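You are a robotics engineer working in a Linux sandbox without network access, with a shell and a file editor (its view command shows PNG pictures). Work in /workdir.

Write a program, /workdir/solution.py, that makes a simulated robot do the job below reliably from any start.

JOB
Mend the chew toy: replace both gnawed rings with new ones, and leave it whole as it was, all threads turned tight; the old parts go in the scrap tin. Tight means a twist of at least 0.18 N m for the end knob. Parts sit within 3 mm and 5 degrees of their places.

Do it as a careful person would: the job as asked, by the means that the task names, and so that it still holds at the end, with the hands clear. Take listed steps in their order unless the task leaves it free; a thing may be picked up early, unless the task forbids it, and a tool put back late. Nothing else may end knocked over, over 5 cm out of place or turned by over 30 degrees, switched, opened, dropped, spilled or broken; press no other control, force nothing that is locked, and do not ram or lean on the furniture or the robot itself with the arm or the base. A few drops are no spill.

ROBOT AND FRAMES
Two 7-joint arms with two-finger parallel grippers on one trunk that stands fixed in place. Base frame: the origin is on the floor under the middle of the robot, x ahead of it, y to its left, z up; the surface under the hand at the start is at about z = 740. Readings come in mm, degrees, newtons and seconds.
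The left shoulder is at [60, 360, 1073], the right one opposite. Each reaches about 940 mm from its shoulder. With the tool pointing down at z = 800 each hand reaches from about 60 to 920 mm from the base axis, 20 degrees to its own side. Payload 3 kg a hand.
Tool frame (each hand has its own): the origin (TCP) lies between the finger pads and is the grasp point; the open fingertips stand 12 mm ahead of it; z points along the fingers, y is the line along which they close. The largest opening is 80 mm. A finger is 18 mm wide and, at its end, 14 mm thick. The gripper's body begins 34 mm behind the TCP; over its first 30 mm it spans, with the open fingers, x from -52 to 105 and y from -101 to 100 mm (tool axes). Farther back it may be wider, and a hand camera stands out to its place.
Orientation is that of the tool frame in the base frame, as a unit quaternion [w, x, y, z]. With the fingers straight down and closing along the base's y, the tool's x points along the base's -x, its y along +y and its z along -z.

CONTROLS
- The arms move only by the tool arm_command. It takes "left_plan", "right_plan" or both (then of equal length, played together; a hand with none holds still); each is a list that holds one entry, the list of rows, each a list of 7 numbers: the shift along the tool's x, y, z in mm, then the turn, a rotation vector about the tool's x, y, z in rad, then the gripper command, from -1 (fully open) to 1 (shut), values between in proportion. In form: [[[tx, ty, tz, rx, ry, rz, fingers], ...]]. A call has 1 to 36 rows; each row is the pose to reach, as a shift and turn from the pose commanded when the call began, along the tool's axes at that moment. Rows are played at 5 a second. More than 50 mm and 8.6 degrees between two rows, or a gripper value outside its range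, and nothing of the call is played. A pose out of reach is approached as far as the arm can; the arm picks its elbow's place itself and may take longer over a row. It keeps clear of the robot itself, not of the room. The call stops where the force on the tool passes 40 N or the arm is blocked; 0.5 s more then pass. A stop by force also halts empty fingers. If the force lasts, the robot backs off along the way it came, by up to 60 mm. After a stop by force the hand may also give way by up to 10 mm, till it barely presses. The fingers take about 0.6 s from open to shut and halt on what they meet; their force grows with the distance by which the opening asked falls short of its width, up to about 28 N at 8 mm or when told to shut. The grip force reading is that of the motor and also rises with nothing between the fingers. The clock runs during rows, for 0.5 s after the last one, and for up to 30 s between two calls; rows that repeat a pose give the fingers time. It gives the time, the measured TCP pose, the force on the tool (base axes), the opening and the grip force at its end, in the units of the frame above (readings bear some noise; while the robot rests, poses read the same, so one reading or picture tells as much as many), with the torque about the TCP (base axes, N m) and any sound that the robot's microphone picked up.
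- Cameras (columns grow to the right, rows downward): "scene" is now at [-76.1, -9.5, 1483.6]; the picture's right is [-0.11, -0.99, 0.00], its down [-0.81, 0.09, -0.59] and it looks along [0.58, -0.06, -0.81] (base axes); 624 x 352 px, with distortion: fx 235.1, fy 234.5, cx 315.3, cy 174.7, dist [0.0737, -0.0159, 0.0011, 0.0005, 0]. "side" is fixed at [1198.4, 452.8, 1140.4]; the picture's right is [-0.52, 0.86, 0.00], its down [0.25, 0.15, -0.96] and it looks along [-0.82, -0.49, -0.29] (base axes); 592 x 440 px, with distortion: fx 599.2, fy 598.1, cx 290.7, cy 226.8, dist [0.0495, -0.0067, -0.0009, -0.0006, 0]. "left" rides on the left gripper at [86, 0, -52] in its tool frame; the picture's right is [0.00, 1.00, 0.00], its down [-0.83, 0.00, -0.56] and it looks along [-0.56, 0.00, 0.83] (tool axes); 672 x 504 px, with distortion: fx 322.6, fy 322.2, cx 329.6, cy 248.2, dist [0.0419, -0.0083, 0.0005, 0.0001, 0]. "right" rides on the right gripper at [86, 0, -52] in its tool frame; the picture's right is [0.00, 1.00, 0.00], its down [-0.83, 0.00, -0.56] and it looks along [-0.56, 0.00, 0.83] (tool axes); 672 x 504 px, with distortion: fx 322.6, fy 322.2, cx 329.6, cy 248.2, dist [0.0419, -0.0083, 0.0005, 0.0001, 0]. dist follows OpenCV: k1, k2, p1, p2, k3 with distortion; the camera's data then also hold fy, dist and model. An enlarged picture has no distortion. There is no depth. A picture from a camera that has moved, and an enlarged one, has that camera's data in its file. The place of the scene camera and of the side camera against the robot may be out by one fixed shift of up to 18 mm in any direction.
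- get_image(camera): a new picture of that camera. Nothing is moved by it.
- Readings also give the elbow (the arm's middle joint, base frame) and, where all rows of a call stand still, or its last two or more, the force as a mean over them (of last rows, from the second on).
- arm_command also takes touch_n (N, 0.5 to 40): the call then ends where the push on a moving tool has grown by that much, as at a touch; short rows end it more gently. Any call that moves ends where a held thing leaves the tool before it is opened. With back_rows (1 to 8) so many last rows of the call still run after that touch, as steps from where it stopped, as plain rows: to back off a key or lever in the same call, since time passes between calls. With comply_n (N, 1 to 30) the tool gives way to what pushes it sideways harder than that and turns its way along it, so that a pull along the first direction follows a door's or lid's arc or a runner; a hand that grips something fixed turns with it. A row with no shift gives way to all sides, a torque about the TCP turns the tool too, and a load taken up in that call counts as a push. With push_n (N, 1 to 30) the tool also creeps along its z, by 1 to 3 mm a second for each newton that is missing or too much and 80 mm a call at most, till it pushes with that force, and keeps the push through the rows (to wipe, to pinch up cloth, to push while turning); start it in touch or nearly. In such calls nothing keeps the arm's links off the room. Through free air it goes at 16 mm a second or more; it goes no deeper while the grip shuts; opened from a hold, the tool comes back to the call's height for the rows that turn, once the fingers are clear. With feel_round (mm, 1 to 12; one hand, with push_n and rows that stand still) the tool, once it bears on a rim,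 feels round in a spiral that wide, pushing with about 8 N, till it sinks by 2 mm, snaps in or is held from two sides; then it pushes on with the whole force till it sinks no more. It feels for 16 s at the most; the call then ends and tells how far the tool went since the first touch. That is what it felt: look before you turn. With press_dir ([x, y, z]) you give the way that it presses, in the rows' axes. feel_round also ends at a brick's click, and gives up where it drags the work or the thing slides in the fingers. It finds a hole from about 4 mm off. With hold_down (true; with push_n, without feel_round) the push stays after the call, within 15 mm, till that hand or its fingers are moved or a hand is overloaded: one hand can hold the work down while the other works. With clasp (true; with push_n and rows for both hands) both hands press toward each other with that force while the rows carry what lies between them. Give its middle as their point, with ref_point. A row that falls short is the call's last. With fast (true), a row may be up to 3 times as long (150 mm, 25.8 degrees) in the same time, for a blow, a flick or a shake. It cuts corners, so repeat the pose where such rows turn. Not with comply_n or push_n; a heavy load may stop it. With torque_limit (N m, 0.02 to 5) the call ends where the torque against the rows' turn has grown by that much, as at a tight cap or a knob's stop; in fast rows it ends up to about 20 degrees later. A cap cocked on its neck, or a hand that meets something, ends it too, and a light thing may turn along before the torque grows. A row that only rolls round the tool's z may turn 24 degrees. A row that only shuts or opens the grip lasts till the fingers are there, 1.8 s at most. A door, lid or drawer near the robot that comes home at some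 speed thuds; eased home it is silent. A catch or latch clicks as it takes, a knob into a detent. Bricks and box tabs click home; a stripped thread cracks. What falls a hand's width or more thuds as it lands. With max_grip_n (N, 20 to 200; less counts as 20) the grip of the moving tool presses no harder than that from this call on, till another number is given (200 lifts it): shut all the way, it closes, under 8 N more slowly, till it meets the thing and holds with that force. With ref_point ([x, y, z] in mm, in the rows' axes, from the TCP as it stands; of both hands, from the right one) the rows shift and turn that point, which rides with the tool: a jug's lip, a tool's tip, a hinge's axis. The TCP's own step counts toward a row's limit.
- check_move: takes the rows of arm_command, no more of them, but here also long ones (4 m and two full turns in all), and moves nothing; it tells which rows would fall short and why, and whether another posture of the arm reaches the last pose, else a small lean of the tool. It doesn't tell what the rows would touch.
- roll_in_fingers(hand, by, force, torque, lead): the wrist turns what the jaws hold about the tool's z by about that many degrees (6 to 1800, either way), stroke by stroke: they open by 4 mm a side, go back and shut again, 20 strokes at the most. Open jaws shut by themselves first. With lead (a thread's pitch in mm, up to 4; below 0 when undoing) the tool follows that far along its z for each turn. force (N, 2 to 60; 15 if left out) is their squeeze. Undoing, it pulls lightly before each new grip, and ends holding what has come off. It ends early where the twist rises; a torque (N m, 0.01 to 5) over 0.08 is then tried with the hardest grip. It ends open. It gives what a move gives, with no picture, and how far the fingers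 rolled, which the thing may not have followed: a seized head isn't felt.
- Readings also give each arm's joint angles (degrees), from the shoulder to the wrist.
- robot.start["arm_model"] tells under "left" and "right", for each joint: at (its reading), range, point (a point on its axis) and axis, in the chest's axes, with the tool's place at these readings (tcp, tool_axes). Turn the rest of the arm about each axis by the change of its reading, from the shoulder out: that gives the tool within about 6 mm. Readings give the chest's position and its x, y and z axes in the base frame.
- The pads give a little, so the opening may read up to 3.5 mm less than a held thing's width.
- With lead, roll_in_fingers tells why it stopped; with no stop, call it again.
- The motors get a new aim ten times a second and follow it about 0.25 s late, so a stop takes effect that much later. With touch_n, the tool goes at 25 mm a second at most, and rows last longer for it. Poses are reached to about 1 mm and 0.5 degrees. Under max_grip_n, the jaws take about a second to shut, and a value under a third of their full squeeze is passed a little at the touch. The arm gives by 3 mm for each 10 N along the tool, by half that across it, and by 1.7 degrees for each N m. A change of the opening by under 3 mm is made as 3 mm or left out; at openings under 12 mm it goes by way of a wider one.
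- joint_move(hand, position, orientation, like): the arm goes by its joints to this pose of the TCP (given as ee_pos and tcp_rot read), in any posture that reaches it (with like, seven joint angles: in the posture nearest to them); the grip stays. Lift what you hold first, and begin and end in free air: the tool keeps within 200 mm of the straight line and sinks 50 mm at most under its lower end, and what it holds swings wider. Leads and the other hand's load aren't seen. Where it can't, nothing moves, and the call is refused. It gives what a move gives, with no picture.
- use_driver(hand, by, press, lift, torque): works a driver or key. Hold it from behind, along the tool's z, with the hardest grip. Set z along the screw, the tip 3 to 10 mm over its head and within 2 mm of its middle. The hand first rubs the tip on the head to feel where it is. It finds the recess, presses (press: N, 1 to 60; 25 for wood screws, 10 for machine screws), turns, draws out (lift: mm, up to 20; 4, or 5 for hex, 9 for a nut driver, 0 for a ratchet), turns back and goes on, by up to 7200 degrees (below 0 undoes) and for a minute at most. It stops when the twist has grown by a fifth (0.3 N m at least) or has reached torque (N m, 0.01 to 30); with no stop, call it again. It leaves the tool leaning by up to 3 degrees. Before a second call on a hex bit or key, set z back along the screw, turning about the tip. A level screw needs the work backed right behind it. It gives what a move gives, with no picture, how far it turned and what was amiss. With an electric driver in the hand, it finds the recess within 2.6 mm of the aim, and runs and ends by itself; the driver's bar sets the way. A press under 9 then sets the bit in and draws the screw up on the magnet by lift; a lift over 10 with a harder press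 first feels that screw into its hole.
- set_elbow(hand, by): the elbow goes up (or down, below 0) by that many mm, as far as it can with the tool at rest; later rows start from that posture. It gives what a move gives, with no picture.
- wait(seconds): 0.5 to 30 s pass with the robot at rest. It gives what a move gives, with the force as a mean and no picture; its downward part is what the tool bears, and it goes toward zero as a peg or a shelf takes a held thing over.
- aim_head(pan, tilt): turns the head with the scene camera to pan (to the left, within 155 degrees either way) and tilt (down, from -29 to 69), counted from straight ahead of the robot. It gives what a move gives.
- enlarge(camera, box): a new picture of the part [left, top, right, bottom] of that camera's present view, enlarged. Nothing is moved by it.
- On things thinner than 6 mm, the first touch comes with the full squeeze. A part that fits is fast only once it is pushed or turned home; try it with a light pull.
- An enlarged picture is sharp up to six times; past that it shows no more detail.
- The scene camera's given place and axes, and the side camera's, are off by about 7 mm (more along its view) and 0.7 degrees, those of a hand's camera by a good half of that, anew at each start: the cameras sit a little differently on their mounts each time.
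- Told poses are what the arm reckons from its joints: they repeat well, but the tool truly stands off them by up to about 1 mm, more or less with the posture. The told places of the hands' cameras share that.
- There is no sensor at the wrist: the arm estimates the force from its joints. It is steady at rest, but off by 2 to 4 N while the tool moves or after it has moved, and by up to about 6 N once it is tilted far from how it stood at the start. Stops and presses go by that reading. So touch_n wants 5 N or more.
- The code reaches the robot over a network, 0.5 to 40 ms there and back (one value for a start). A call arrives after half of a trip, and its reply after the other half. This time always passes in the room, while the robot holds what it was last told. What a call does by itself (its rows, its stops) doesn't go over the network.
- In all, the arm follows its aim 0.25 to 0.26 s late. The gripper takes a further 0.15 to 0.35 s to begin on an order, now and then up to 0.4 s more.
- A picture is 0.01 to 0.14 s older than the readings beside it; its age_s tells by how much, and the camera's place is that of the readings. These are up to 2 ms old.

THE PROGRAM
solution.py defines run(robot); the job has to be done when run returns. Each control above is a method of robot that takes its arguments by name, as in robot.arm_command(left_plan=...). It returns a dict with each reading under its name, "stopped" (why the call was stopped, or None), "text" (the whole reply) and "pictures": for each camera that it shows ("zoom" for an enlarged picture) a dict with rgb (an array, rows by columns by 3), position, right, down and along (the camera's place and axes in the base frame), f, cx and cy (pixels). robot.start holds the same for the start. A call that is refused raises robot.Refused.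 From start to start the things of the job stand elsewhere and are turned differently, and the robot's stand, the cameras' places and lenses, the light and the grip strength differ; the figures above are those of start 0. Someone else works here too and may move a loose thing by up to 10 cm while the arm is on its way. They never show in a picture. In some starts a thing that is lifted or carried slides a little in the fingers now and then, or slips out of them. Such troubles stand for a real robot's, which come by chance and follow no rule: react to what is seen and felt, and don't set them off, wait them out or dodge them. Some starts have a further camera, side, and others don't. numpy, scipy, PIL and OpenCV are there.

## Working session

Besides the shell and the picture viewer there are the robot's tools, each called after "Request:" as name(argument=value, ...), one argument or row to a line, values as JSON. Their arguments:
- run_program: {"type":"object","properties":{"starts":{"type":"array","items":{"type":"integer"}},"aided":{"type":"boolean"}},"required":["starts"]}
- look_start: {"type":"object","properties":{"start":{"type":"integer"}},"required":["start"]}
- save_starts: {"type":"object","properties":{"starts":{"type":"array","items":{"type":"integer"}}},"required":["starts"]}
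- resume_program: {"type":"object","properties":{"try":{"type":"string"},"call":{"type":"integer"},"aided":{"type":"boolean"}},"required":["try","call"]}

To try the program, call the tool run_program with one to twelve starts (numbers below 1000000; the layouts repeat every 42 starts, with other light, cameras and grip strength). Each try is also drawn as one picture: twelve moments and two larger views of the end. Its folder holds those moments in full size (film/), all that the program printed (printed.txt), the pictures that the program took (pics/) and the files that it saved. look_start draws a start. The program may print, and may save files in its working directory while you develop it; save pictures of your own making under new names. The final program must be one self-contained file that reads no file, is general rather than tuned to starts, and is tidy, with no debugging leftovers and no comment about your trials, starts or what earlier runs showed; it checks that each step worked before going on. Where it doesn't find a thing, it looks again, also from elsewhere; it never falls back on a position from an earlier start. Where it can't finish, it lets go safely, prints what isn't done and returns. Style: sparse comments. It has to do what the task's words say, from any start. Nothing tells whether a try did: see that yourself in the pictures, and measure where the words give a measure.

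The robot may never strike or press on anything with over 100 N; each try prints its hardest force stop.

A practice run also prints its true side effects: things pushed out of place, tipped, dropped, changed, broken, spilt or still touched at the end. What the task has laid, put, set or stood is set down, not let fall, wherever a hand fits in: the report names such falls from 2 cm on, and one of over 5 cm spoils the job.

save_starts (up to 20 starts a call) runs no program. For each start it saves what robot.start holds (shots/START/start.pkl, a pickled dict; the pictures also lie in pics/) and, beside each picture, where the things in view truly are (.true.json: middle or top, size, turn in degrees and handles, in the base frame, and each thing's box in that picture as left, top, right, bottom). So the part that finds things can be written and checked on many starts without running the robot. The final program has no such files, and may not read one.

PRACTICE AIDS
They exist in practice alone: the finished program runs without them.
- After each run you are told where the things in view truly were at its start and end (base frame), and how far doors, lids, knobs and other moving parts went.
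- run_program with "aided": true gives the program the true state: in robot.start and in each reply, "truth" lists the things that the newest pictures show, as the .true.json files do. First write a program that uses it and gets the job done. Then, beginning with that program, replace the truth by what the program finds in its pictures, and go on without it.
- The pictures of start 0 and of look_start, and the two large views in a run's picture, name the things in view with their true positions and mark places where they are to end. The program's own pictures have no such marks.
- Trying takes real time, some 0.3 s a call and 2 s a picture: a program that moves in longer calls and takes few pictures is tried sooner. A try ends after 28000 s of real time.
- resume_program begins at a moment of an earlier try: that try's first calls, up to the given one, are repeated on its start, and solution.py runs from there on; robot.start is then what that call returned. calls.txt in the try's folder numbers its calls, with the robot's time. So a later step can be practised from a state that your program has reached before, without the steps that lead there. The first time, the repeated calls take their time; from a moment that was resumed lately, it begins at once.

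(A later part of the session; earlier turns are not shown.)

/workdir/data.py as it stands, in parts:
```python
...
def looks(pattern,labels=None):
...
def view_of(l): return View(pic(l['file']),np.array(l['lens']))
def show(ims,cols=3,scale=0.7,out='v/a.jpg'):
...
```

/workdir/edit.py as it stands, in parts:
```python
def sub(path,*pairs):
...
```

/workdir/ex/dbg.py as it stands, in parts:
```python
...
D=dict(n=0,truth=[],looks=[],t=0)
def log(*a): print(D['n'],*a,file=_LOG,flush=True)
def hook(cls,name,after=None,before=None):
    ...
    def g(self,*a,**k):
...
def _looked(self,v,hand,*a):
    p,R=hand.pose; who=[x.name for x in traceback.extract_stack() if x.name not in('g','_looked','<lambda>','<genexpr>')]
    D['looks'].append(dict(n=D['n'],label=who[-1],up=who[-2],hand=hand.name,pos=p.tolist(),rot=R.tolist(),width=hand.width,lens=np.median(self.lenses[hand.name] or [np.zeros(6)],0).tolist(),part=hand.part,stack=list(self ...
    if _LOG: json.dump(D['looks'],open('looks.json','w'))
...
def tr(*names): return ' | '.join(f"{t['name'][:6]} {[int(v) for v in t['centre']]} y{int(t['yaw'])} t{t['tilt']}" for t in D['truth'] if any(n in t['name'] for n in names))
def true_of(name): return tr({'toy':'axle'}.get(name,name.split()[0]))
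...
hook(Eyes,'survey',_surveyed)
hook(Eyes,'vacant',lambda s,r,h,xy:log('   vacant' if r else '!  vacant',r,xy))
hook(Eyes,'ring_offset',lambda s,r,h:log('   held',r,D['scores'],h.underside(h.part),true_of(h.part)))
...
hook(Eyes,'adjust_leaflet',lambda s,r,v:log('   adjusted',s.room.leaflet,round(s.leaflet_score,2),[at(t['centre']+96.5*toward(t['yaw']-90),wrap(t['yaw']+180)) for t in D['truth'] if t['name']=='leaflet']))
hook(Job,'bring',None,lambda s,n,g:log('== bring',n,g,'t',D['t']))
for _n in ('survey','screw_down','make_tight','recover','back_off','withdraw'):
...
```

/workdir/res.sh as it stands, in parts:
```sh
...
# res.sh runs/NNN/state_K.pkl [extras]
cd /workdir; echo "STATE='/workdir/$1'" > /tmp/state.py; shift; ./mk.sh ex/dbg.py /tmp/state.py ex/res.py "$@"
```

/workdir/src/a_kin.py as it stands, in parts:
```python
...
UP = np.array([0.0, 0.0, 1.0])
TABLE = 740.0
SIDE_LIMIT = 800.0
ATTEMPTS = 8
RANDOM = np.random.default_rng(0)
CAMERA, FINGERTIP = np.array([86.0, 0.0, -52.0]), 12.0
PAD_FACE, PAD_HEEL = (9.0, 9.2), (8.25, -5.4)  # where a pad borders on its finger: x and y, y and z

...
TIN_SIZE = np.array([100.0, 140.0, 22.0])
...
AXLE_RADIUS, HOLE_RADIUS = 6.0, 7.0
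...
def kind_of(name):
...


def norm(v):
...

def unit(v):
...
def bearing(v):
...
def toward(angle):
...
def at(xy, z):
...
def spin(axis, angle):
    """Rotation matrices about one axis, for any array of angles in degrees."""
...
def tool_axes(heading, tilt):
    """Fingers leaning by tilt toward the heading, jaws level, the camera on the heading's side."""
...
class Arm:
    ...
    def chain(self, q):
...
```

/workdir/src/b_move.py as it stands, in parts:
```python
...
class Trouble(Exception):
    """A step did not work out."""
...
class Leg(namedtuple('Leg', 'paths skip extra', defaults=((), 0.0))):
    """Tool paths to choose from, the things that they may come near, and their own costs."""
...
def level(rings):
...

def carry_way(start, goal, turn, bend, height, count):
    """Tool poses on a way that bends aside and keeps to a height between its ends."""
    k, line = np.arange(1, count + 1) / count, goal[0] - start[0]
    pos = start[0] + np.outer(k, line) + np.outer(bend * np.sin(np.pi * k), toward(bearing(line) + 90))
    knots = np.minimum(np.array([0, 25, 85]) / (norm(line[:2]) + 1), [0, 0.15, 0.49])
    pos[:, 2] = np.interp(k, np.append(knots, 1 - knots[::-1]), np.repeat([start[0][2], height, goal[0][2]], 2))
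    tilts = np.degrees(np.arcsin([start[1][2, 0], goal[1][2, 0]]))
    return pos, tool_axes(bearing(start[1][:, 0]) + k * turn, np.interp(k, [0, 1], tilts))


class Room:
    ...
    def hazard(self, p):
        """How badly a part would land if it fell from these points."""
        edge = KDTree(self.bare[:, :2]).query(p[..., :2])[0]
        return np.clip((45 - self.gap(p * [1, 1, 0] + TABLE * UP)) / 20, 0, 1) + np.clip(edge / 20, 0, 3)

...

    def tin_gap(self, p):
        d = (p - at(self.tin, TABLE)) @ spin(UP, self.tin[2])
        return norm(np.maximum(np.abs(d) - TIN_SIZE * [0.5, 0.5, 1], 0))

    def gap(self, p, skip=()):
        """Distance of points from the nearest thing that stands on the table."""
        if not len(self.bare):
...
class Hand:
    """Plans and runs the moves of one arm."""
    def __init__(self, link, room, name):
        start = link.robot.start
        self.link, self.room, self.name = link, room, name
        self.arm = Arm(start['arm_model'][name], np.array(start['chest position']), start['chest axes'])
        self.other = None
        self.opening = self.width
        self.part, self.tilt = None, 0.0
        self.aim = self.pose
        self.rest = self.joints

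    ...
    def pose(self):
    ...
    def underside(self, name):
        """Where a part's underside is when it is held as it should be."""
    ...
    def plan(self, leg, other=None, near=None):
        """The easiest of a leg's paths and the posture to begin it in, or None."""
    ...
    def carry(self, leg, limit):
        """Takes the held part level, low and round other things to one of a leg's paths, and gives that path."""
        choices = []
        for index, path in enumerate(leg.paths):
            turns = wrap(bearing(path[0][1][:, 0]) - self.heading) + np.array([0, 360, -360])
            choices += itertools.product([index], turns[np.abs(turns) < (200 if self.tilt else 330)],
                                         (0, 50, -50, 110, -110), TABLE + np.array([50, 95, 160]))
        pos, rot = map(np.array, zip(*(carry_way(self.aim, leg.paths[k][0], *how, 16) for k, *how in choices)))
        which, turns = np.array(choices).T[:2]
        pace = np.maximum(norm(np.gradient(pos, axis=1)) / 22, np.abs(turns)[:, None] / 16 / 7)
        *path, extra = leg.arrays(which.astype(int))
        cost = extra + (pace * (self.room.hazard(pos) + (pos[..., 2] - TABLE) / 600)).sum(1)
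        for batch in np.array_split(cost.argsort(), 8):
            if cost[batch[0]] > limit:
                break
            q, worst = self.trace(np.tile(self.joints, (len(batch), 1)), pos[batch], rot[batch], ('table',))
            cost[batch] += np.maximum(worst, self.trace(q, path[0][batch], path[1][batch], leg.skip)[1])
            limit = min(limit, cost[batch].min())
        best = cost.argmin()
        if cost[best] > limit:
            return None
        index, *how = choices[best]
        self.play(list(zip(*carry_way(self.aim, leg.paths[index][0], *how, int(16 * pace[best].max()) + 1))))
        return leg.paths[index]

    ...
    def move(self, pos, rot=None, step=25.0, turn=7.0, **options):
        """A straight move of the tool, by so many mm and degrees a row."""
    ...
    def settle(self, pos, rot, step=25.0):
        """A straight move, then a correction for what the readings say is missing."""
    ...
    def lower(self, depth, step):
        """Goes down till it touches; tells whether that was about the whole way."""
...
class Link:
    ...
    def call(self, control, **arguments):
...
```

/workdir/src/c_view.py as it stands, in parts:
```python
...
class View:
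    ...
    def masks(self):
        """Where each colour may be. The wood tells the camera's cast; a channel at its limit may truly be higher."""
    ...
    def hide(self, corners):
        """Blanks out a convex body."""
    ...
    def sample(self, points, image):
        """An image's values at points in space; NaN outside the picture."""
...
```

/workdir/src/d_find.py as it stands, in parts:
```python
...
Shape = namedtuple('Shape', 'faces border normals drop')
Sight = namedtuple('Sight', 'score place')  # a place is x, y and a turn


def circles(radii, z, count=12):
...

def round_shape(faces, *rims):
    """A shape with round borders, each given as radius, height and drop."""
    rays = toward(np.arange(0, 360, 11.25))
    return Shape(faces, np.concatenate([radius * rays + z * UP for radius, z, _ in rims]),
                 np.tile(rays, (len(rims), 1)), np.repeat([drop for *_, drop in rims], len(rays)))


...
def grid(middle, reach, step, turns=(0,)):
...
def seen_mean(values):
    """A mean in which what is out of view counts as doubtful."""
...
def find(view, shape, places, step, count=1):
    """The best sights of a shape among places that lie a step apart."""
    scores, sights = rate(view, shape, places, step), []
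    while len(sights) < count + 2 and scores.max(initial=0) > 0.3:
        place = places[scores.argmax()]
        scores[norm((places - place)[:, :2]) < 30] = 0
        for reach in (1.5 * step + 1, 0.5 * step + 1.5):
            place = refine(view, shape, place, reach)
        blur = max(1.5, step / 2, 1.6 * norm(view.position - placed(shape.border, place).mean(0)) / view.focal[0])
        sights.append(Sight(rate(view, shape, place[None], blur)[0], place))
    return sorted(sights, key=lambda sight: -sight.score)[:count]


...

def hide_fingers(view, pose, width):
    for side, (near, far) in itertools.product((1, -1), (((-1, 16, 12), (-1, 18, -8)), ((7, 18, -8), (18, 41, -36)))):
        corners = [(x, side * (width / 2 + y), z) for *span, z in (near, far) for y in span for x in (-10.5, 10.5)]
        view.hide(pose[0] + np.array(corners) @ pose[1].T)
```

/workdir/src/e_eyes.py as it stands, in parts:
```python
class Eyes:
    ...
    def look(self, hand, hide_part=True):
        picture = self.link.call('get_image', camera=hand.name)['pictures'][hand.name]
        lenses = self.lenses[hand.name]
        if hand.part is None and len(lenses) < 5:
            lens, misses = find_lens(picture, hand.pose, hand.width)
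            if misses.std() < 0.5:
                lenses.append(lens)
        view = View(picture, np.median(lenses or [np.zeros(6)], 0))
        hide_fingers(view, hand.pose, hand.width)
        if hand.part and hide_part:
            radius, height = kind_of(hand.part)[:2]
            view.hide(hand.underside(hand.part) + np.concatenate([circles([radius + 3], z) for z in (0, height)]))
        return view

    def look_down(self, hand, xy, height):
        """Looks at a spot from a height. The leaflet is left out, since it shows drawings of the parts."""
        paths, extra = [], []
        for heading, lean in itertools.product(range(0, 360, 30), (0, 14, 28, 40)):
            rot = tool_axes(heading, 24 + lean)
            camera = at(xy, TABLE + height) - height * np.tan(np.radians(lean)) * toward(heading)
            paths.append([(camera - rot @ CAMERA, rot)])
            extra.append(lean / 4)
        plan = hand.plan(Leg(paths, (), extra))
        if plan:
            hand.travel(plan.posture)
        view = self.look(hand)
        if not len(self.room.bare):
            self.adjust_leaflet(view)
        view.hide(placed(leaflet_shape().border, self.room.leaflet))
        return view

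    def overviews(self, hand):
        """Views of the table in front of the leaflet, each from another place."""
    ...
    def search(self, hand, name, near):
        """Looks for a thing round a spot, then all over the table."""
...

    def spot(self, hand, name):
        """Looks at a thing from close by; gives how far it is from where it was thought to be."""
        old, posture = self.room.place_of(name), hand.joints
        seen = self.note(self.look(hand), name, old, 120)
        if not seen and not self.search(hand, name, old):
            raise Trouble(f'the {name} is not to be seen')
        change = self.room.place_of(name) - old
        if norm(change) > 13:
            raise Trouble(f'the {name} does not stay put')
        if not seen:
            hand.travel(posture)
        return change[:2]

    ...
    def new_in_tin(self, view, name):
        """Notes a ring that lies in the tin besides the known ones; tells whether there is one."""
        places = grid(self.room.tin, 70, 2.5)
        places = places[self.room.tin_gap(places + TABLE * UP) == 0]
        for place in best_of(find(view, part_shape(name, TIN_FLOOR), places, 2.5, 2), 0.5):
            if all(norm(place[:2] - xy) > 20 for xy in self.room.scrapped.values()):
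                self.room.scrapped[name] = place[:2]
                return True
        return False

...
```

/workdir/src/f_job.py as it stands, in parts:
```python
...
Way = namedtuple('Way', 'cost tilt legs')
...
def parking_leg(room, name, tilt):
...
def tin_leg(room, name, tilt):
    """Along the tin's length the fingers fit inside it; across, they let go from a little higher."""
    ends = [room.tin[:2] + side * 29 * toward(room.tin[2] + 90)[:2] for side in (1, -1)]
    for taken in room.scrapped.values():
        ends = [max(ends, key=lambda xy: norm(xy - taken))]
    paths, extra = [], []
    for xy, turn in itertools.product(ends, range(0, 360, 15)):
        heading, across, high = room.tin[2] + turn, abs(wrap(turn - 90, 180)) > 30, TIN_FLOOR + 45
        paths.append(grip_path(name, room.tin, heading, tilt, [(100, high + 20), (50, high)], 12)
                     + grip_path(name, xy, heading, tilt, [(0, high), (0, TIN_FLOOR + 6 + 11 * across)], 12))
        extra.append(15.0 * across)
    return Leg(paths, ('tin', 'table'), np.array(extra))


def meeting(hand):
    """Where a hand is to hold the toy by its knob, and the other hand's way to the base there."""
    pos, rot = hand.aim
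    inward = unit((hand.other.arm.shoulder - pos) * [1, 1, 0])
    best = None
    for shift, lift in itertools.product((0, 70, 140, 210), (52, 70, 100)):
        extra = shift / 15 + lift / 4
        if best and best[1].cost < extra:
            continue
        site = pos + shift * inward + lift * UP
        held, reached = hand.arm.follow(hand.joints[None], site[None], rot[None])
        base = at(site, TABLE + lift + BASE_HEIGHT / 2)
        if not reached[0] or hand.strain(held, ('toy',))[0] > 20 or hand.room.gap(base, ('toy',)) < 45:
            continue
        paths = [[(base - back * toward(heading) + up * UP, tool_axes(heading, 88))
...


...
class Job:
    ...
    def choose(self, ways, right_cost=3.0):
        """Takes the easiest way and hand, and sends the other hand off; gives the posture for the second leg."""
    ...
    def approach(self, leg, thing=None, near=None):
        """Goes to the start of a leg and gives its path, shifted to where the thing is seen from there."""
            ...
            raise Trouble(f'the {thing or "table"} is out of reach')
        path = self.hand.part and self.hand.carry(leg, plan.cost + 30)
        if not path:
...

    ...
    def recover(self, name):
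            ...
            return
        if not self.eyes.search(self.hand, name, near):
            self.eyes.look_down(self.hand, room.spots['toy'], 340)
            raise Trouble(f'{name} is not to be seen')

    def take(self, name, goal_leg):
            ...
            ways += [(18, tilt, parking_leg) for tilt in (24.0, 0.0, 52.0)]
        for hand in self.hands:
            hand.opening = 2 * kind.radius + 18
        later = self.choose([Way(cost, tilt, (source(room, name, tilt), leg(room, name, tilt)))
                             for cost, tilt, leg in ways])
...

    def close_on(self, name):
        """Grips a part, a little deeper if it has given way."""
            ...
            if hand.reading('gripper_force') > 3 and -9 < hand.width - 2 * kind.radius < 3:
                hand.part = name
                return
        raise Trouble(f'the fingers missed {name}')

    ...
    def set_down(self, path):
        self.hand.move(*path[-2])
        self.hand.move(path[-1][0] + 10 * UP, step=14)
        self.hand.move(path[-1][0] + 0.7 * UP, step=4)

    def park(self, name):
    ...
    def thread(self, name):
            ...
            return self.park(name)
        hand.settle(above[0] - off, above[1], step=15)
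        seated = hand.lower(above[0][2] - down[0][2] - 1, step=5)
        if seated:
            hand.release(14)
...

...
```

View /workdir/v/a.jpg

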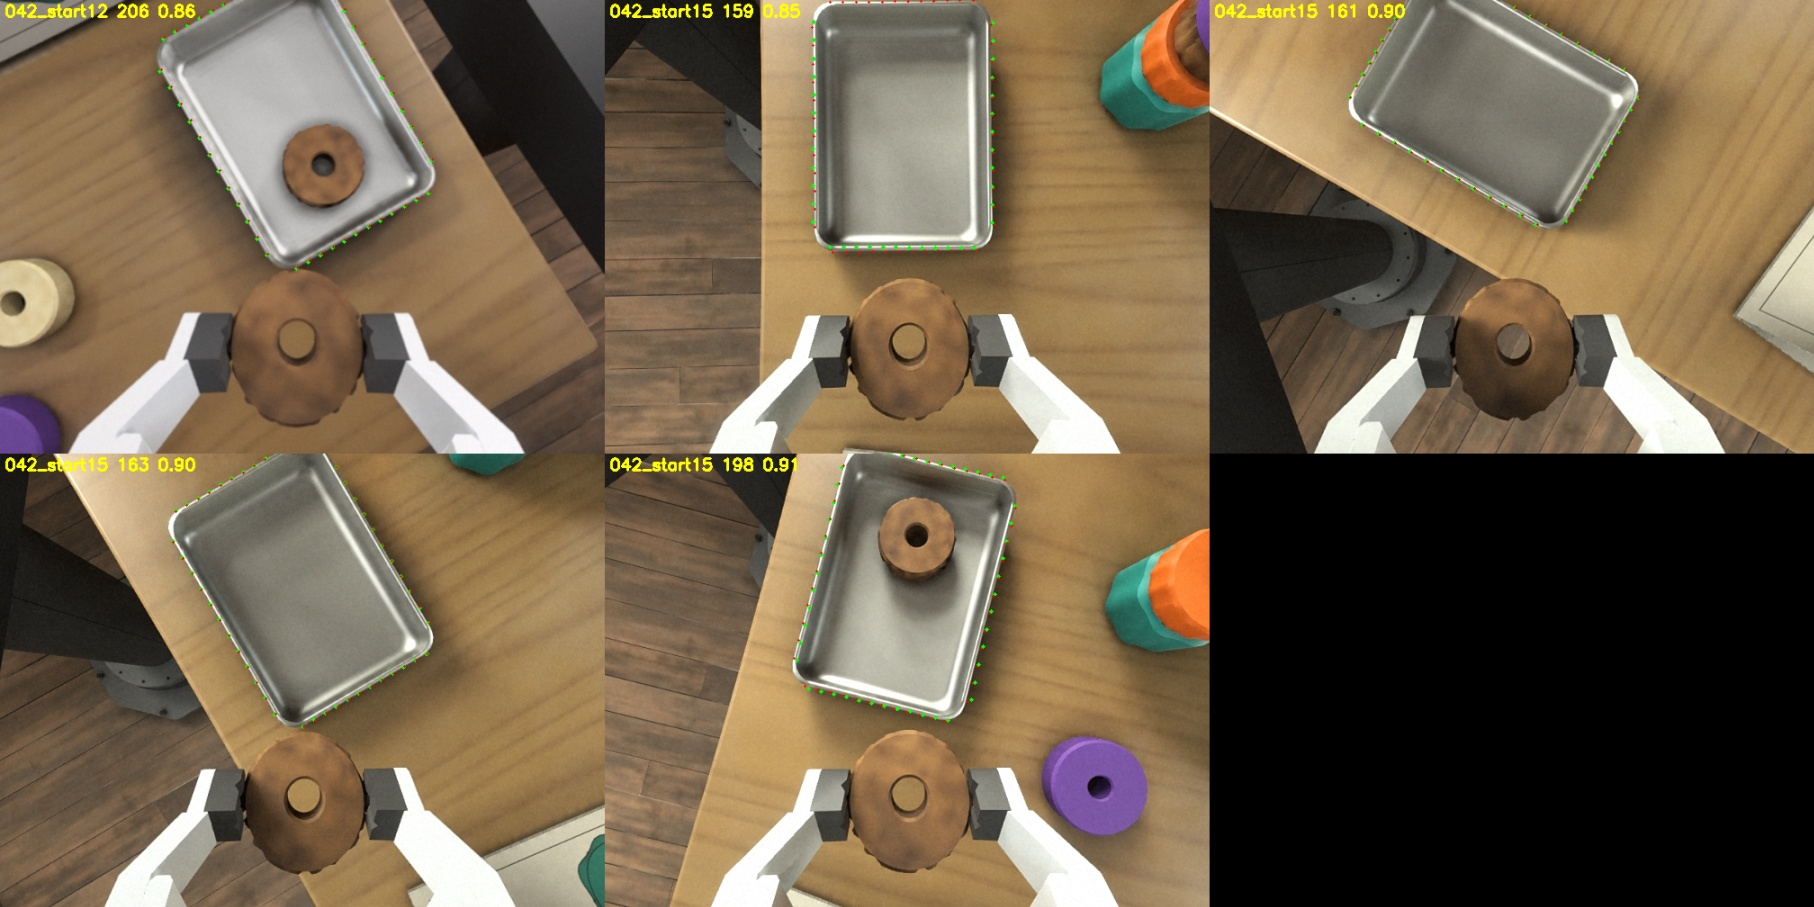

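```bash
cd /workdir && cp -r src src_v2 && python3 - <<'E'
from edit import *
sub('src/a_kin.py',("ATTEMPTS = 8","ATTEMPTS = 12"),
("PAD_FACE, PAD_HEEL =","GRIPPER_CORNERS = np.array([(x, side * y, z) for side in (1, -1)\n                            for x, y, z in ((-51, 20, -39), (105, 21, -43), (-22, 101, -38), (22, 101, -38))])\nPAD_FACE, PAD_HEEL ="))
sub('src/b_move.py',
("        self.part, self.tilt = None, 0.0\n","        self.part, self.tilt = None, 0.0\n        self.sag = 0.0  # how much lower than usual the held part reaches\n"),
('''    def tin_gap(self, p):
        d = (p - at(self.tin, TABLE)) @ spin(UP, self.tin[2])
        return norm(np.maximum(np.abs(d) - TIN_SIZE * [0.5, 0.5, 1], 0))
''','''    def tin_gap(self, p):
        """Distance from the tin; inside it, the distance from its wall, below 0."""
        d = np.abs((p - at(self.tin, TABLE)) @ spin(UP, self.tin[2])) - TIN_SIZE * [0.5, 0.5, 1]
        outside = norm(np.maximum(d, 0))
        return np.where(outside > 0, outside, d[..., :2].max(-1))
'''),
("        return np.clip((45 - self.gap(p * [1, 1, 0] + TABLE * UP)) / 20, 0, 1) + np.clip(edge / 20, 0, 3)",
 "        return np.clip((50 - self.gap(p * [1, 1, 0] + TABLE * UP)) / 12, 0, 2) + np.clip(edge / 12, 0, 6)"),
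("        cost = extra + (pace * (self.room.hazard(pos) + (pos[..., 2] - TABLE) / 600)).sum(1)\n",
 "        cost = extra + (pace * (self.room.hazard(pos) + (pos[..., 2] - TABLE) / 500)).sum(1)\n        cost += self.room.hazard(path[0][:, 0]) * 3\n"),
)
sub('src/d_find.py',("norm((places - place)[:, :2]) < 30] = 0","norm(places - place) < 30] = 0"),
("Sight = namedtuple('Sight', 'score place')  # a place is x, y and a turn\n","Sight = namedtuple('Sight', 'score place')  # a place is x, y and a turn\nLie = namedtuple('Lie', 'score centre axis')\n"),
("def hide_fingers(",'''def rate_lies(view, name, centres, axes, blur):
    """Like rate, for a part that lies any way up."""
    radius, height = kind_of(name)[:2]
    sight, mask = view.position - centres, view.masks[name.split()[0]]
    along = (sight * axes).sum(-1, keepdims=True)
    across, face = sight - along * axes, np.sign(along) * axes
    cos, sin, _ = toward(np.arange(0, 360, 15)).T[..., None, None]
    rays = unit(cos * across + sin * np.cross(axes, across))
    ends = np.clip(4 * (radius / norm(across)[:, None] - cos), -1, 1) * face

    def border(points, normals):
        inner, outer = (view.sample(points + side * blur * normals, view.shades) for side in (-1, 1))
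        return seen_mean((view.sample(points - blur * normals, mask) * np.tanh((norm(inner - outer) / 0.3) ** 2)).T)

    top, shown = centres + height / 2 * face, np.abs(along[:, 0]) / norm(sight)
    score = border(centres + (radius - 0.5) * rays + (height / 2 - 0.5) * ends, rays + ends)
    score *= seen_mean(view.sample(top + 0.7 * radius * rays, mask).T)
    if name != 'knob':
        return score * (1 - 0.3 * shown * (1 - border(top + HOLE_RADIUS * rays, -rays)))
    label = np.minimum(4 * seen_mean(view.sample(top + 11 * rays, view.masks['pale']).T), 1)
    return score * (1 - 0.3 * shown * np.abs(label - (along[:, 0] > 0)))


def find_lie(views, name, centres):
    """The best fit of a part in any attitude, bred from guesses at these centres."""
    centres = centres[np.mean([view.sample(centres, view.masks[name.split()[0]]) > 0.5 for view in views], 0) > 0.4]
    if not len(centres):
        return Lie(0, None, None)
    guesses = np.hstack([RANDOM.choice(centres, 40000), RANDOM.normal(size=(40000, 3))])
    for blur in np.geomspace(5, 1.5, 10):
        centres, axes = guesses[:, :3], unit(guesses[:, 3:])
        centres[:, 2] = np.maximum(centres[:, 2], TABLE + depth_below(name, axes))
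        scores = np.mean([rate_lies(view, name, centres, axes, blur) for view in views], 0)
        best = np.hstack([centres, axes])[np.argsort(-scores)[:int(12 * blur ** 2)]]
        spread = blur ** 1.5 * np.repeat([0.3, 0.015], 3)
        guesses = np.vstack([best, RANDOM.normal(RANDOM.choice(best, 3000), spread)])
    return Lie(scores.max(), best[0, :3], best[0, 3:] * (1 if name == 'knob' else np.sign(best[0, 5])))


def hide_fingers('''))
sub('src/b_move.py',("def carry_way(",'''def depth_below(name, axis):
    """How far a part reaches below its centre when its axis points that way."""
    radius, height = kind_of(name)[:2]
    return (radius - 1) * norm(axis[..., :2]) + (height / 2 - 1) * np.abs(axis[..., 2]) + 1


def carry_way('''))
sub('src/e_eyes.py',
('''            view.hide(hand.underside(hand.part) + np.concatenate([circles([radius + 3], z) for z in (0, height)]))
''','''            doubt = 0 if hand.tilt == kind_of(hand.part).tilt else 12
            view.hide(hand.underside(hand.part) + drum(radius + 3 + doubt, height + doubt))
'''),
('''    def look_down(self, hand, xy, height):
        """Looks at a spot from a height. The leaflet is left out, since it shows drawings of the parts."""''',
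'''    def look_down(self, hand, xy, height, side=None):
        """Looks at a spot from above or from a side. The leaflet is left out, since it shows drawings of the parts."""'''),
('''            rot = tool_axes(heading, 24 + lean)
            camera = at(xy, TABLE + height) - height * np.tan(np.radians(lean)) * toward(heading)
''','''            away = toward(heading + 180 if side is None else side)
            rot = spin(np.cross(UP, away), lean) @ tool_axes(heading, 24)
            camera = at(xy, TABLE + height) + height * np.tan(np.radians(lean)) * away
'''),
("extra.append(lean / 4)","extra.append(lean / 4 if side is None else (40 - lean) / 2)"),
("self.room.tin_gap(places + TABLE * UP) == 0]","self.room.tin_gap(places + TABLE * UP) < -15]"),
('''    def spot(self, hand, name):''','''    def hide_known(self, view):
        room = self.room
        for name, xy in (room.spots | room.scrapped).items():
            radius, height = (29, level(len(room.stack)) - TABLE) if name == 'toy' else kind_of(name)[:2]
            view.hide(at(xy, TABLE) + drum(radius + 1, height))
        return view

    def locate(self, hand, name, near):
        """Finds a part however it lies: first from afar, then from all sides."""
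        for view, spot in itertools.chain([(self.look_down(hand, near, 340), near)], self.overviews(hand)):
            lie = find_lie([self.hide_known(view)], name, grid(spot, 400, 4) + (TABLE + 12) * UP)
            if lie.score > 0.45:
                views = [self.hide_known(self.look_down(hand, lie.centre, 240, side)) for side in (0, 90, 180, 270)]
                lie = find_lie(views, name, RANDOM.normal(lie.centre, 15, (20000, 3)))
                if lie.score > 0.5:
                    return lie
        raise Trouble(f'{name} is not to be seen')

    def spot(self, hand, name):'''))
sub('src/d_find.py',("def round_shape(",'''def drum(radius, height):
    return np.concatenate([circles([radius], z, 16) for z in (0, height)])


def round_shape('''))
sub('src/f_job.py',
("[(100, high + 20), (50, high)]","[(95, high + 45), (50, high + 10)]"),
("def meeting(hand):",'''def righting_leg(room, name, lie, tilt):
    """Grips on a tumbled part that bring it upright, or from its head onto its side, once the fingers have the tilt."""
    paths, extra, tcp = [], [], lie.centre + 8 * UP
    reach = kind_of(name).radius + 9
    tips = np.array([(x, side * y, FINGERTIP) for x in (-9, 9) for y in (reach, reach + 7, reach + 14) for side in (1, -1)])
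    for heading, lean in itertools.product(range(0, 360, 15), range(-36, 67, 6)):
        _, y, z = tool_axes(heading, lean).T
        skew, y = y @ lie.axis, unit(y - (y @ lie.axis) * lie.axis)
        x = unit(np.cross(y, z))
        rot = np.column_stack([x, y, np.cross(x, y)])
        left = np.degrees(np.arccos(0.999 * tool_axes(0, tilt)[2] @ rot.T @ lie.axis))
        left = abs(left - 90) if lie.axis[2] < -0.3 else left
        corners = tcp + np.vstack([tips, GRIPPER_CORNERS]) @ rot.T
        walls = np.abs(room.tin_gap(corners)).min()
        if abs(skew) < 0.4 and left < 20 and corners[:, 2].min() > TABLE + 1:
            paths.append([(tcp + 60 * UP, rot), (tcp, rot), (tcp + 60 * UP, tool_axes(heading, lean))])
            extra.append(left / 3 + 10 * abs(skew) + 5 * max(6 - walls, 0))
    return Leg(paths, ('tin', 'table'), np.array(extra))


def meeting(hand):'''),
('''        if not self.eyes.search(self.hand, name, near):
            self.eyes.look_down(self.hand, room.spots['toy'], 340)
            raise Trouble(f'{name} is not to be seen')
''','''        lie = self.eyes.locate(self.hand, name, near)
        if name.startswith('gnawed') and room.tin_gap(at(lie.centre, TABLE)) < -12:
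            room.scrapped[name] = lie.centre[:2]
        elif lie.axis[2] > 0.99 and lie.centre[2] < TABLE + kind_of(name).height and room.tin_gap(lie.centre) > 0:
            room.spots[name] = lie.centre[:2]
        else:
            self.set_right(name, lie)

    def set_right(self, name, lie):
        """Picks up a part that has tumbled, turns it and puts it on a free spot."""
        room = self.room
        self.open_for(name)
        later = self.choose([Way(0, tilt, (righting_leg(room, name, lie, tilt), parking_leg(room, name, tilt)))
                             for tilt in (24.0, 52.0, 38.0, 8.0, -8.0, -24.0)])
        hand = self.hand
        above, (pos, rot), level_jaws = self.approach(righting_leg(room, name, lie, hand.tilt), near=later)
        hand.settle(pos + 35 * UP, rot)
        hand.lower(35, step=4)
        self.close_on(name)
        turn = tool_axes(0, hand.tilt) @ rot.T
        hand.sag = max(turn[2] @ (pos - lie.centre) + depth_below(name, turn @ lie.axis) + kind_of(name).hold[2], 0)
        hand.move(*above, step=8)
        hand.move(*level_jaws)

    def open_for(self, name):
        for hand in self.hands:
            hand.opening = 2 * kind_of(name).radius + 18
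'''),
('''        for hand in self.hands:
            hand.opening = 2 * kind.radius + 18
        later''','''        self.open_for(name)
        later'''),
("                hand.part = name\n","                hand.part, hand.sag = name, 0.0\n"),
('''        self.hand.move(*path[-2])
        self.hand.move(path[-1][0] + 10 * UP, step=14)
        self.hand.move(path[-1][0] + 0.7 * UP, step=4)
''','''        self.hand.move(*path[-2])
        for height, step in ((10, 14), (0.7, 4)):
            self.hand.move(path[-1][0] + (height + self.hand.sag) * UP, step=step)
'''),
('''        hand.settle(above[0] - off, above[1], step=15)
        seated = hand.lower(above[0][2] - down[0][2] - 1, step=5)
''','''        hand.move(above[0] - off, above[1], step=15)
        hand.settle(above[0] - off - 9 * UP, above[1], step=5)
        seated = hand.lower(above[0][2] - down[0][2] - 10, step=5)
'''),
("self.hand.carry(leg, plan.cost + 30)","self.hand.carry(leg, plan.cost + 70)"))
sub('ex/dbg.py',("hook(Eyes,'vacant'","""_fl=find_lie
def find_lie(views,name,centres):
    t=time.process_time(); r=_fl(views,name,centres)
    log('!  lie',name,len(views),round(r.score,2),r.centre,r.score and (round(np.degrees(np.arccos(r.axis[2]))),round(bearing(r.axis))),true_of(name),f'{time.process_time()-t:.1f}s'); return r
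hook(Hand,'lower',lambda s,r,d,step:log('      lowered',r,s.pose[0]-D['p0'],s.pose[0]-s.aim[0]),lambda s,*a,**k:D.update(p0=s.pose[0]))
hook(Job,'set_right',lambda s,r,n,l:log('!  righted',s.hand.name,s.hand.tilt,round(s.hand.sag,1),s.hand.pose[1][:,2].round(2).tolist(),true_of(n)))
hook(Eyes,'vacant'"""),
("stack=list(self.room.stack),","stack=list(self.room.stack),spots={k:v.tolist() for k,v in self.room.spots.items()},scrapped={k:v.tolist() for k,v in self.room.scrapped.items()},leaflet=np.ravel(self.room.leaflet).tolist(),lost=D.get('lost'),"),
("hook(Job,'bring'","hook(Job,'recover',None,lambda s,n:D.update(lost=n))\nhook(Job,'bring'"))
open('ex/drop.py','w').write('''
# drops the held part on purpose, mostly at bad places
_R=np.random.default_rng(int(time.time())); _play=Hand.play; D['drops']={}; ATTEMPTS=25
def _dropping(s,poses,**o):
    inside={x.name for x in traceback.extract_stack()}
    key=(D['step'],s.part)
    if s.part and s.part not in s.room.stack and len(poses)>2 and not inside&{'stroke','knob_lifts_off','lower','twist','set_right'} and D['drops'].get(key,0)<DROPS and s.tilt==kind_of(s.part).tilt:
        P=np.array([p for p,_ in poses]); g=np.minimum(np.abs(s.room.gap(P*[1,1,0]+TABLE*UP)),99); far=norm(P[:,:2]-s.room.spots['toy'])
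        bad=np.flatnonzero((g<24)&(far>2)&(_R.random(len(P))<0.3))
        if len(bad):
            k=_R.choice(bad); D['drops'][key]=D['drops'].get(key,0)+1; name=s.part
            _play(s,poses[:k+1]); s.part=None; s.opening=80; _play(s,[s.aim]*8); s.link.call('get_image',camera='scene')
            log('!! DROP',name,P[k],'gap',round(g[k]),'axle',round(far[k]),'->',true_of(name),tr('axle'))
            raise Trouble('dropped on purpose')
    _play(s,poses,**o)
Hand.play=_dropping
DROPS=2
''')
E
grep -n "def plan" -A8 src/b_move.py | head -12; ./mk.sh ex/dbg.py ex/drop.py
```

```text
214:    def plan(self, leg, other=None, near=None):
215-        """The easiest of a leg's paths and the posture to begin it in, or None."""
216-        starts = [self.arm.postures(*path[0]) for path in leg.paths]
217-        which = np.repeat(np.arange(len(starts)), [len(s) for s in starts])
218-        if not len(which):
219-            return None
220-        q, (pos, rot, extra) = np.concatenate(starts), leg.arrays(which)
221-        cost = self.trace(q, pos, rot, leg.skip, other)[1] + extra
222-        cost += norm(q - self.joints) / 90 if near is None else norm(q - near) / 30
```

```bash
cd /workdir && cat > t.py <<'E'
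exec(open('data.py').read())
print(np.repeat(np.arange(0), []))
ims=[];V=[]
for l in looks('runs/040_start36',('look_down',)):
    t=[t for t in l['truth'] if 'knob' in t['name']]
    if not t or t[0]['tilt']<30: continue
    t=t[0]; v=view_of(l); hide_fingers(v,l['pose'],l['width'])
    ax=np.array([t['centre'] for t in l['truth'] if 'axle' in t['name']][0]); v.hide(at(ax,TABLE)+drum(30,100))
    t0=time.time(); L=find_lie([v],'knob',grid(t['centre'],150,4)+752*UP); print(t,L,time.time()-t0); V.append(v)
    im=v.rgb.copy(); ims.append(im)
    if len(V)==4: break
print(find_lie(V,'knob',RANDOM.normal(L.centre,15,(20000,3))))
show(ims,2,1)
E
python3 t.py
```

```text
[]
{'name': 'end knob', 'centre': [407.0, 81.0, 773.0], 'yaw': -84.0, 'tilt': 90} Lie(score=np.float64(0.998676061630249), centre=array([406.46,  79.11, 769.41]), axis=array([-0.98, -0.17,  0.07])) 0.8352437019348145
{'name': 'end knob', 'centre': [407.0, 81.0, 773.0], 'yaw': -84.0, 'tilt': 90} Lie(score=np.float64(0.94964599609375), centre=array([406.65,  78.48, 768.79]), axis=array([-0.99, -0.11,  0.02])) 0.6915411949157715
{'name': 'end knob', 'centre': [407.0, 81.0, 773.0], 'yaw': -84.0, 'tilt': 90} Lie(score=np.float64(0.9927542805671692), centre=array([399.16,  77.03, 762.21]), axis=array([ 0.16, -0.09, -0.98])) 0.6887788772583008
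{'name': 'end knob', 'centre': [407.0, 81.0, 773.0], 'yaw': -84.0, 'tilt': 90} Lie(score=0, centre=None, axis=None) 0.027924537658691406Traceback (most recent call last):
  File "/workdir/t.py", line 12, in <module>
    print(find_lie(V,'knob',RANDOM.normal(L.centre,15,(20000,3))))
                            ~~~~~~~~~~~~~^^^^^^^^^^^^^^^^^^^^^^^
  File "numpy/random/_generator.pyx", line 1290, in numpy.random._generator.Generator.normal
  File "numpy/random/_common.pyx", line 629, in numpy.random._common.cont
TypeError: must be real number, not NoneType
```

View /workdir/v/a.jpg

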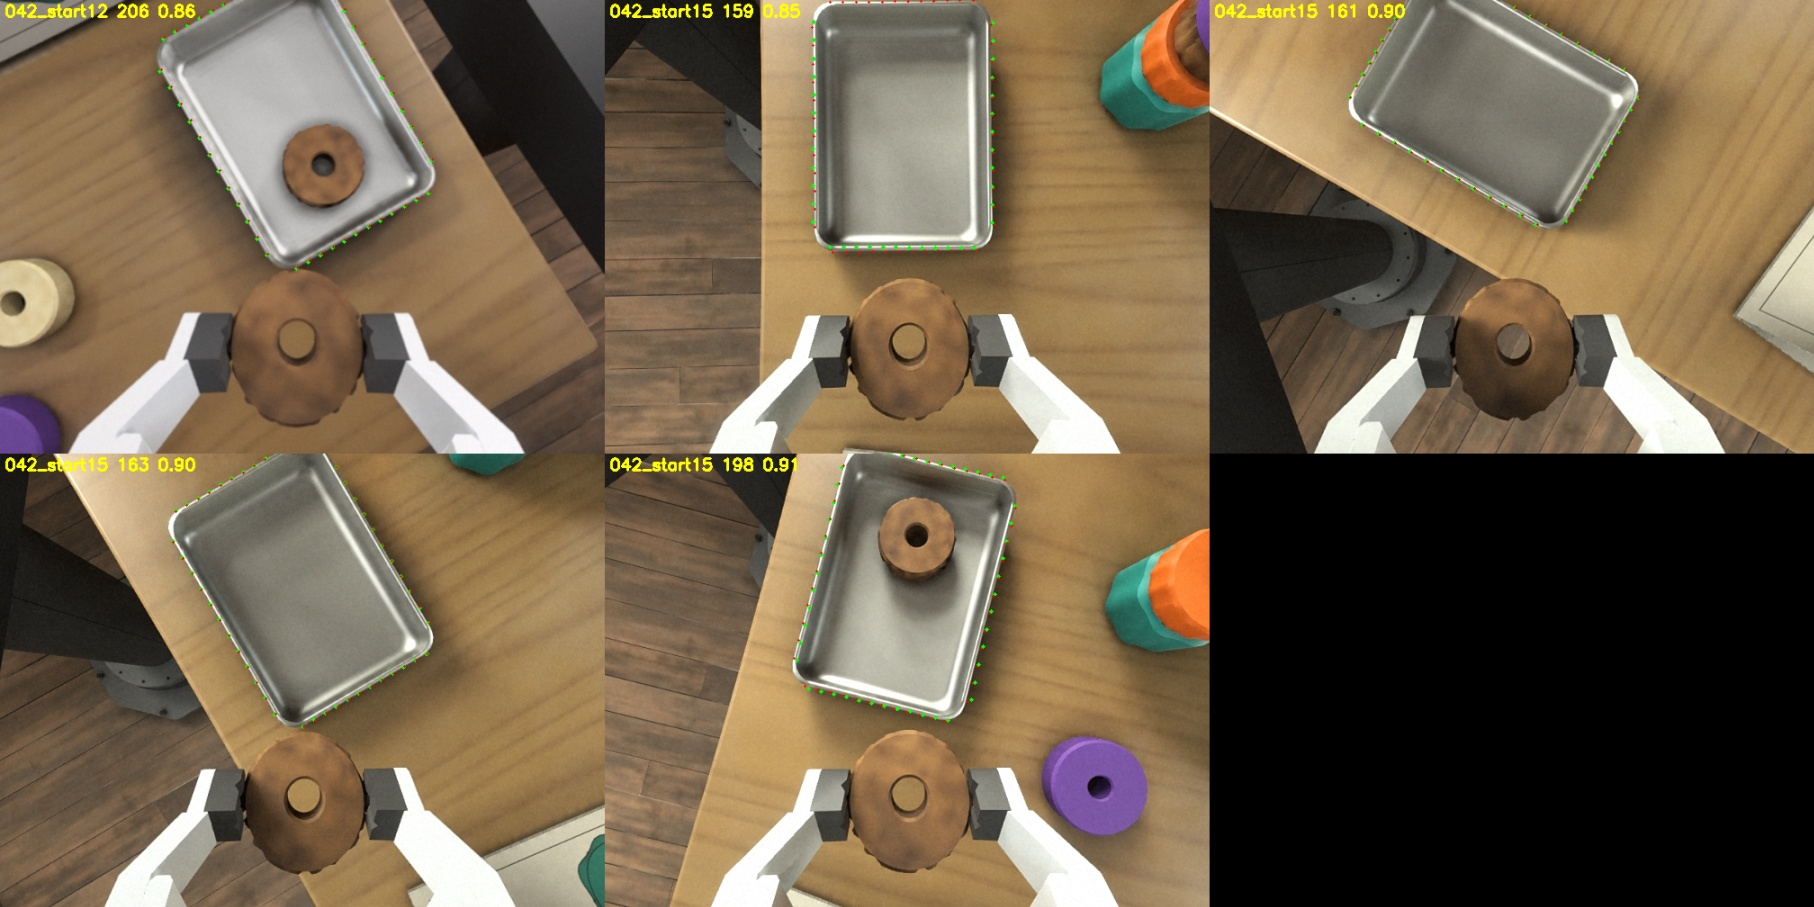

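Request:
run_program(
  starts=[17,18,20,21],
  aided=true,
)

```text
start 17: the program ran to its end; ended at 1392 s after 850 calls; force stops 0; side effects: none; picture: runs/043_start17/film.png
truly, at the start (base frame, mm): chew toy axle middle [712.0, 35.0, 797.0], turned -120.0 degrees; nub ring middle [712.0, 35.0, 777.0], turned -120.0 degrees; new treat ring middle [663.0, 108.0, 747.0], turned -95.0 degrees; spacer ring middle [712.0, 35.0, 805.0], turned -120.0 degrees; new treat ring middle [795.0, 101.0, 747.0], turned 17.0 degrees; nub ring middle [712.0, 35.0, 833.0], turned -120.0 degrees; end knob middle [712.0, 35.0, 855.0], turned -120.0 degrees; gnawed ring middle [712.0, 35.0, 791.0], turned -120.0 degrees; gnawed ring middle [712.0, 35.0, 819.0], turned -120.0 degrees; scrap top [406.0, -35.0, 744.0], turned -148.0 degrees; leaflet middle [696.0, -196.0, 873.0], turned -145.0 degrees; scrap tin middle [406.0, -35.0, 751.0], turned -148.0 degrees
truly, at the end (base frame, mm): chew toy axle middle [713.0, 37.0, 797.0], turned -107.0 degrees; nub ring middle [714.0, 37.0, 777.0], turned -107.0 degrees; new treat ring middle [713.0, 36.0, 791.0], turned -82.0 degrees; spacer ring middle [977.0, 208.0, 767.0], turned -169.0 degrees; new treat ring middle [795.0, 101.0, 747.0], turned 17.0 degrees; nub ring middle [562.0, 156.0, 747.0], turned -147.0 degrees; end knob middle [474.0, 65.0, 755.0], turned 95.0 degrees; gnawed ring middle [386.0, -11.0, 751.0], turned 156.0 degrees; gnawed ring middle [420.0, -61.0, 751.0], turned -73.0 degrees; scrap top [404.0, -36.0, 744.0], turned -146.0 degrees
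Not done, since neither hand gets there: move spacer to the axle; move treat 2 to the axle; move nub 2 to the axle; screw the knob on tight

start 18: the program crashed; ended at 222 s after 155 calls; force stops 0; side effects: none; picture: runs/043_start18/film.png
truly, at the start (base frame, mm): chew toy axle middle [601.0, 19.0, 797.0], turned 120.0 degrees; nub ring middle [601.0, 19.0, 777.0], turned 120.0 degrees; new treat ring middle [912.0, 194.0, 747.0], turned 108.0 degrees; spacer ring middle [601.0, 19.0, 805.0], turned 120.0 degrees; new treat ring middle [659.0, 131.0, 747.0], turned -44.0 degrees; nub ring middle [601.0, 19.0, 833.0], turned 120.0 degrees; end knob middle [601.0, 19.0, 855.0], turned 120.0 degrees; gnawed ring middle [601.0, 19.0, 791.0], turned 120.0 degrees; gnawed ring middle [601.0, 19.0, 819.0], turned 120.0 degrees; scrap top [416.0, 105.0, 744.0], turned -176.0 degrees; leaflet middle [599.0, -148.0, 873.0], turned -179.0 degrees; scrap tin middle [416.0, 105.0, 751.0], turned -176.0 degrees
truly, at the end (base frame, mm): chew toy axle middle [603.0, 18.0, 797.0], turned 132.0 degrees; nub ring middle [603.0, 17.0, 777.0], turned 132.0 degrees; new treat ring middle [912.0, 194.0, 747.0], turned 108.0 degrees; spacer ring middle [603.0, 17.0, 805.0], turned 132.0 degrees; new treat ring middle [659.0, 131.0, 747.0], turned -44.0 degrees; nub ring middle [603.0, 17.0, 833.0], turned 132.0 degrees; end knob middle [563.0, 60.0, 768.0], turned 97.0 degrees; gnawed ring middle [603.0, 17.0, 791.0], turned 132.0 degrees; gnawed ring middle [603.0, 17.0, 819.0], turned 132.0 degrees; scrap top [416.0, 105.0, 744.0], turned -176.0 degrees; scrap tin middle [416.0, 105.0, 751.0], turned -176.0 degrees; leaflet middle [599.0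, -148.0, 873.0], turned -179.0 degrees
Traceback (most recent call last):
  File "solution.py", line 1628, in run
    job.persist(steps[0][1])
    ~~~~~~~~~~~^^^^^^^^^^^^^
  File "solution.py", line 1646, in g
    try: r=f(self,*a,**k)
           ~^^^^^^^^^^^^^
  File "solution.py", line 1251, in persist
    if step():
       ~~~~^^
  File "solution.py", line 1646, in g
    try: r=f(self,*a,**k)
           ~^^^^^^^^^^^^^
  File "solution.py", line 1333, in bring
    self.recover(name)
    ~~~~~~~~~~~~^^^^^^
  File "solution.py", line 1646, in g
    try: r=f(self,*a,**k)
           ~^^^^^^^^^^^^^
  File "solution.py", line 1646, in g
    try: r=f(self,*a,**k)
           ~^^^^^^^^^^^^^
  File "solution.py", line 1362, in recover
    self.set_right(name, lie)
    ~~~~~~~~~~~~~~^^^^^^^^^^^
  File "solution.py", line 1646, in g
    try: r=f(self,*a,**k)
           ~^^^^^^^^^^^^^
  File "solution.py", line 1371, in set_right
    above, (pos, rot), level_jaws = self.approach(righting_leg(room, name, lie, hand.tilt), near=later)
                                    ~~~~~~~~~~~~~^^^^^^^^^^^^^^^^^^^^^^^^^^^^^^^^^^^^^^^^^^^^^^^^^^^^^^
  File "solution.py", line 1650, in g
    if after: after(self,r,*a,**k)
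              ~~~~~^^^^^^^^^^^^^^^
TypeError: <lambda>() got an unexpected keyword argument 'near'

start 20: the program crashed; ended at 588 s after 432 calls; force stops 0; side effects: none; picture: runs/043_start20/film.png
truly, at the start (base frame, mm): chew toy axle middle [573.0, -268.0, 797.0], turned 169.0 degrees; nub ring middle [573.0, -268.0, 777.0], turned 169.0 degrees; new treat ring middle [705.0, -273.0, 747.0], turned 139.0 degrees; spacer ring middle [573.0, -268.0, 805.0], turned 169.0 degrees; new treat ring middle [582.0, -157.0, 747.0], turned 96.0 degrees; nub ring middle [573.0, -268.0, 833.0], turned 169.0 degrees; end knob middle [573.0, -268.0, 855.0], turned 169.0 degrees; gnawed ring middle [573.0, -268.0, 791.0], turned 169.0 degrees; gnawed ring middle [573.0, -268.0, 819.0], turned 169.0 degrees; scrap top [417.0, -148.0, 744.0], turned 170.0 degrees; leaflet middle [504.0, -479.0, 873.0], turned 166.0 degrees; scrap tin middle [417.0, -148.0, 751.0], turned 170.0 degrees
truly, at the end (base frame, mm): chew toy axle middle [573.0, -270.0, 797.0], turned -172.0 degrees; nub ring middle [574.0, -270.0, 777.0], turned -171.0 degrees; new treat ring middle [705.0, -273.0, 747.0], turned 139.0 degrees; spacer ring middle [610.0, -75.0, 754.0], turned 144.0 degrees; new treat ring middle [574.0, -270.0, 791.0], turned -21.0 degrees; nub ring middle [647.0, -109.0, 747.0], turned -123.0 degrees; end knob middle [720.0, -168.0, 755.0], turned 73.0 degrees; gnawed ring middle [412.0, -177.0, 751.0], turned 162.0 degrees; gnawed ring middle [421.0, -119.0, 751.0], turned 161.0 degrees; scrap top [417.0, -148.0, 744.0], turned 170.0 degrees; scrap tin middle [417.0, -148.0, 751.0], turned 170.0 degrees; leaflet middle [504.0, -479.0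, 873.0], turned 166.0 degrees
Traceback (most recent call last):
  File "solution.py", line 1628, in run
    job.persist(steps[0][1])
    ~~~~~~~~~~~^^^^^^^^^^^^^
  File "solution.py", line 1646, in g
    try: r=f(self,*a,**k)
           ~^^^^^^^^^^^^^
  File "solution.py", line 1251, in persist
    if step():
       ~~~~^^
  File "solution.py", line 1646, in g
    try: r=f(self,*a,**k)
           ~^^^^^^^^^^^^^
  File "solution.py", line 1333, in bring
    self.recover(name)
    ~~~~~~~~~~~~^^^^^^
  File "solution.py", line 1646, in g
    try: r=f(self,*a,**k)
           ~^^^^^^^^^^^^^
  File "solution.py", line 1646, in g
    try: r=f(self,*a,**k)
           ~^^^^^^^^^^^^^
  File "solution.py", line 1362, in recover
    self.set_right(name, lie)
    ~~~~~~~~~~~~~~^^^^^^^^^^^
  File "solution.py", line 1646, in g
    try: r=f(self,*a,**k)
           ~^^^^^^^^^^^^^
  File "solution.py", line 1371, in set_right
    above, (pos, rot), level_jaws = self.approach(righting_leg(room, name, lie, hand.tilt), near=later)
                                    ~~~~~~~~~~~~~^^^^^^^^^^^^^^^^^^^^^^^^^^^^^^^^^^^^^^^^^^^^^^^^^^^^^^
  File "solution.py", line 1650, in g
    if after: after(self,r,*a,**k)
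              ~~~~~^^^^^^^^^^^^^^^
TypeError: <lambda>() got an unexpected keyword argument 'near'

start 21: the program ran to its end; ended at 2098 s after 1563 calls; force stops 1, the hardest at 98 N; side effects: ct high on the floor; picture: runs/043_start21/film.png
truly, at the start (base frame, mm): chew toy axle middle [665.0, 51.0, 797.0], turned -156.0 degrees; nub ring middle [665.0, 51.0, 777.0], turned -156.0 degrees; new treat ring middle [774.0, 219.0, 747.0], turned 34.0 degrees; spacer ring middle [665.0, 51.0, 805.0], turned -156.0 degrees; new treat ring middle [837.0, 337.0, 747.0], turned -110.0 degrees; nub ring middle [665.0, 51.0, 833.0], turned -156.0 degrees; end knob middle [665.0, 51.0, 855.0], turned -156.0 degrees; gnawed ring middle [665.0, 51.0, 791.0], turned -156.0 degrees; gnawed ring middle [665.0, 51.0, 819.0], turned -156.0 degrees; scrap top [394.0, 101.0, 744.0], turned -167.0 degrees; leaflet middle [628.0, -156.0, 873.0], turned -164.0 degrees; scrap tin middle [394.0, 101.0, 751.0], turned -167.0 degrees
truly, at the end (base frame, mm): chew toy axle middle [674.0, 40.0, 797.0], turned -135.0 degrees; nub ring middle [674.0, 41.0, 777.0], turned -136.0 degrees; new treat ring middle [674.0, 41.0, 791.0], turned -178.0 degrees; spacer ring middle [674.0, 40.0, 805.0], turned -40.0 degrees; new treat ring middle [674.0, 40.0, 819.0], turned -139.0 degrees; nub ring middle [664.0, -303.0, 27.0], turned -97.0 degrees; end knob middle [470.0, 205.0, 755.0], turned 63.0 degrees; gnawed ring middle [401.0, 73.0, 751.0], turned 175.0 degrees; gnawed ring middle [388.0, 129.0, 751.0], turned 173.0 degrees; scrap top [394.0, 101.0, 744.0], turned -167.0 degrees
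Not done, since nub 2 is not to be seen: move nub 2 to the axle; screw the knob on tight
```

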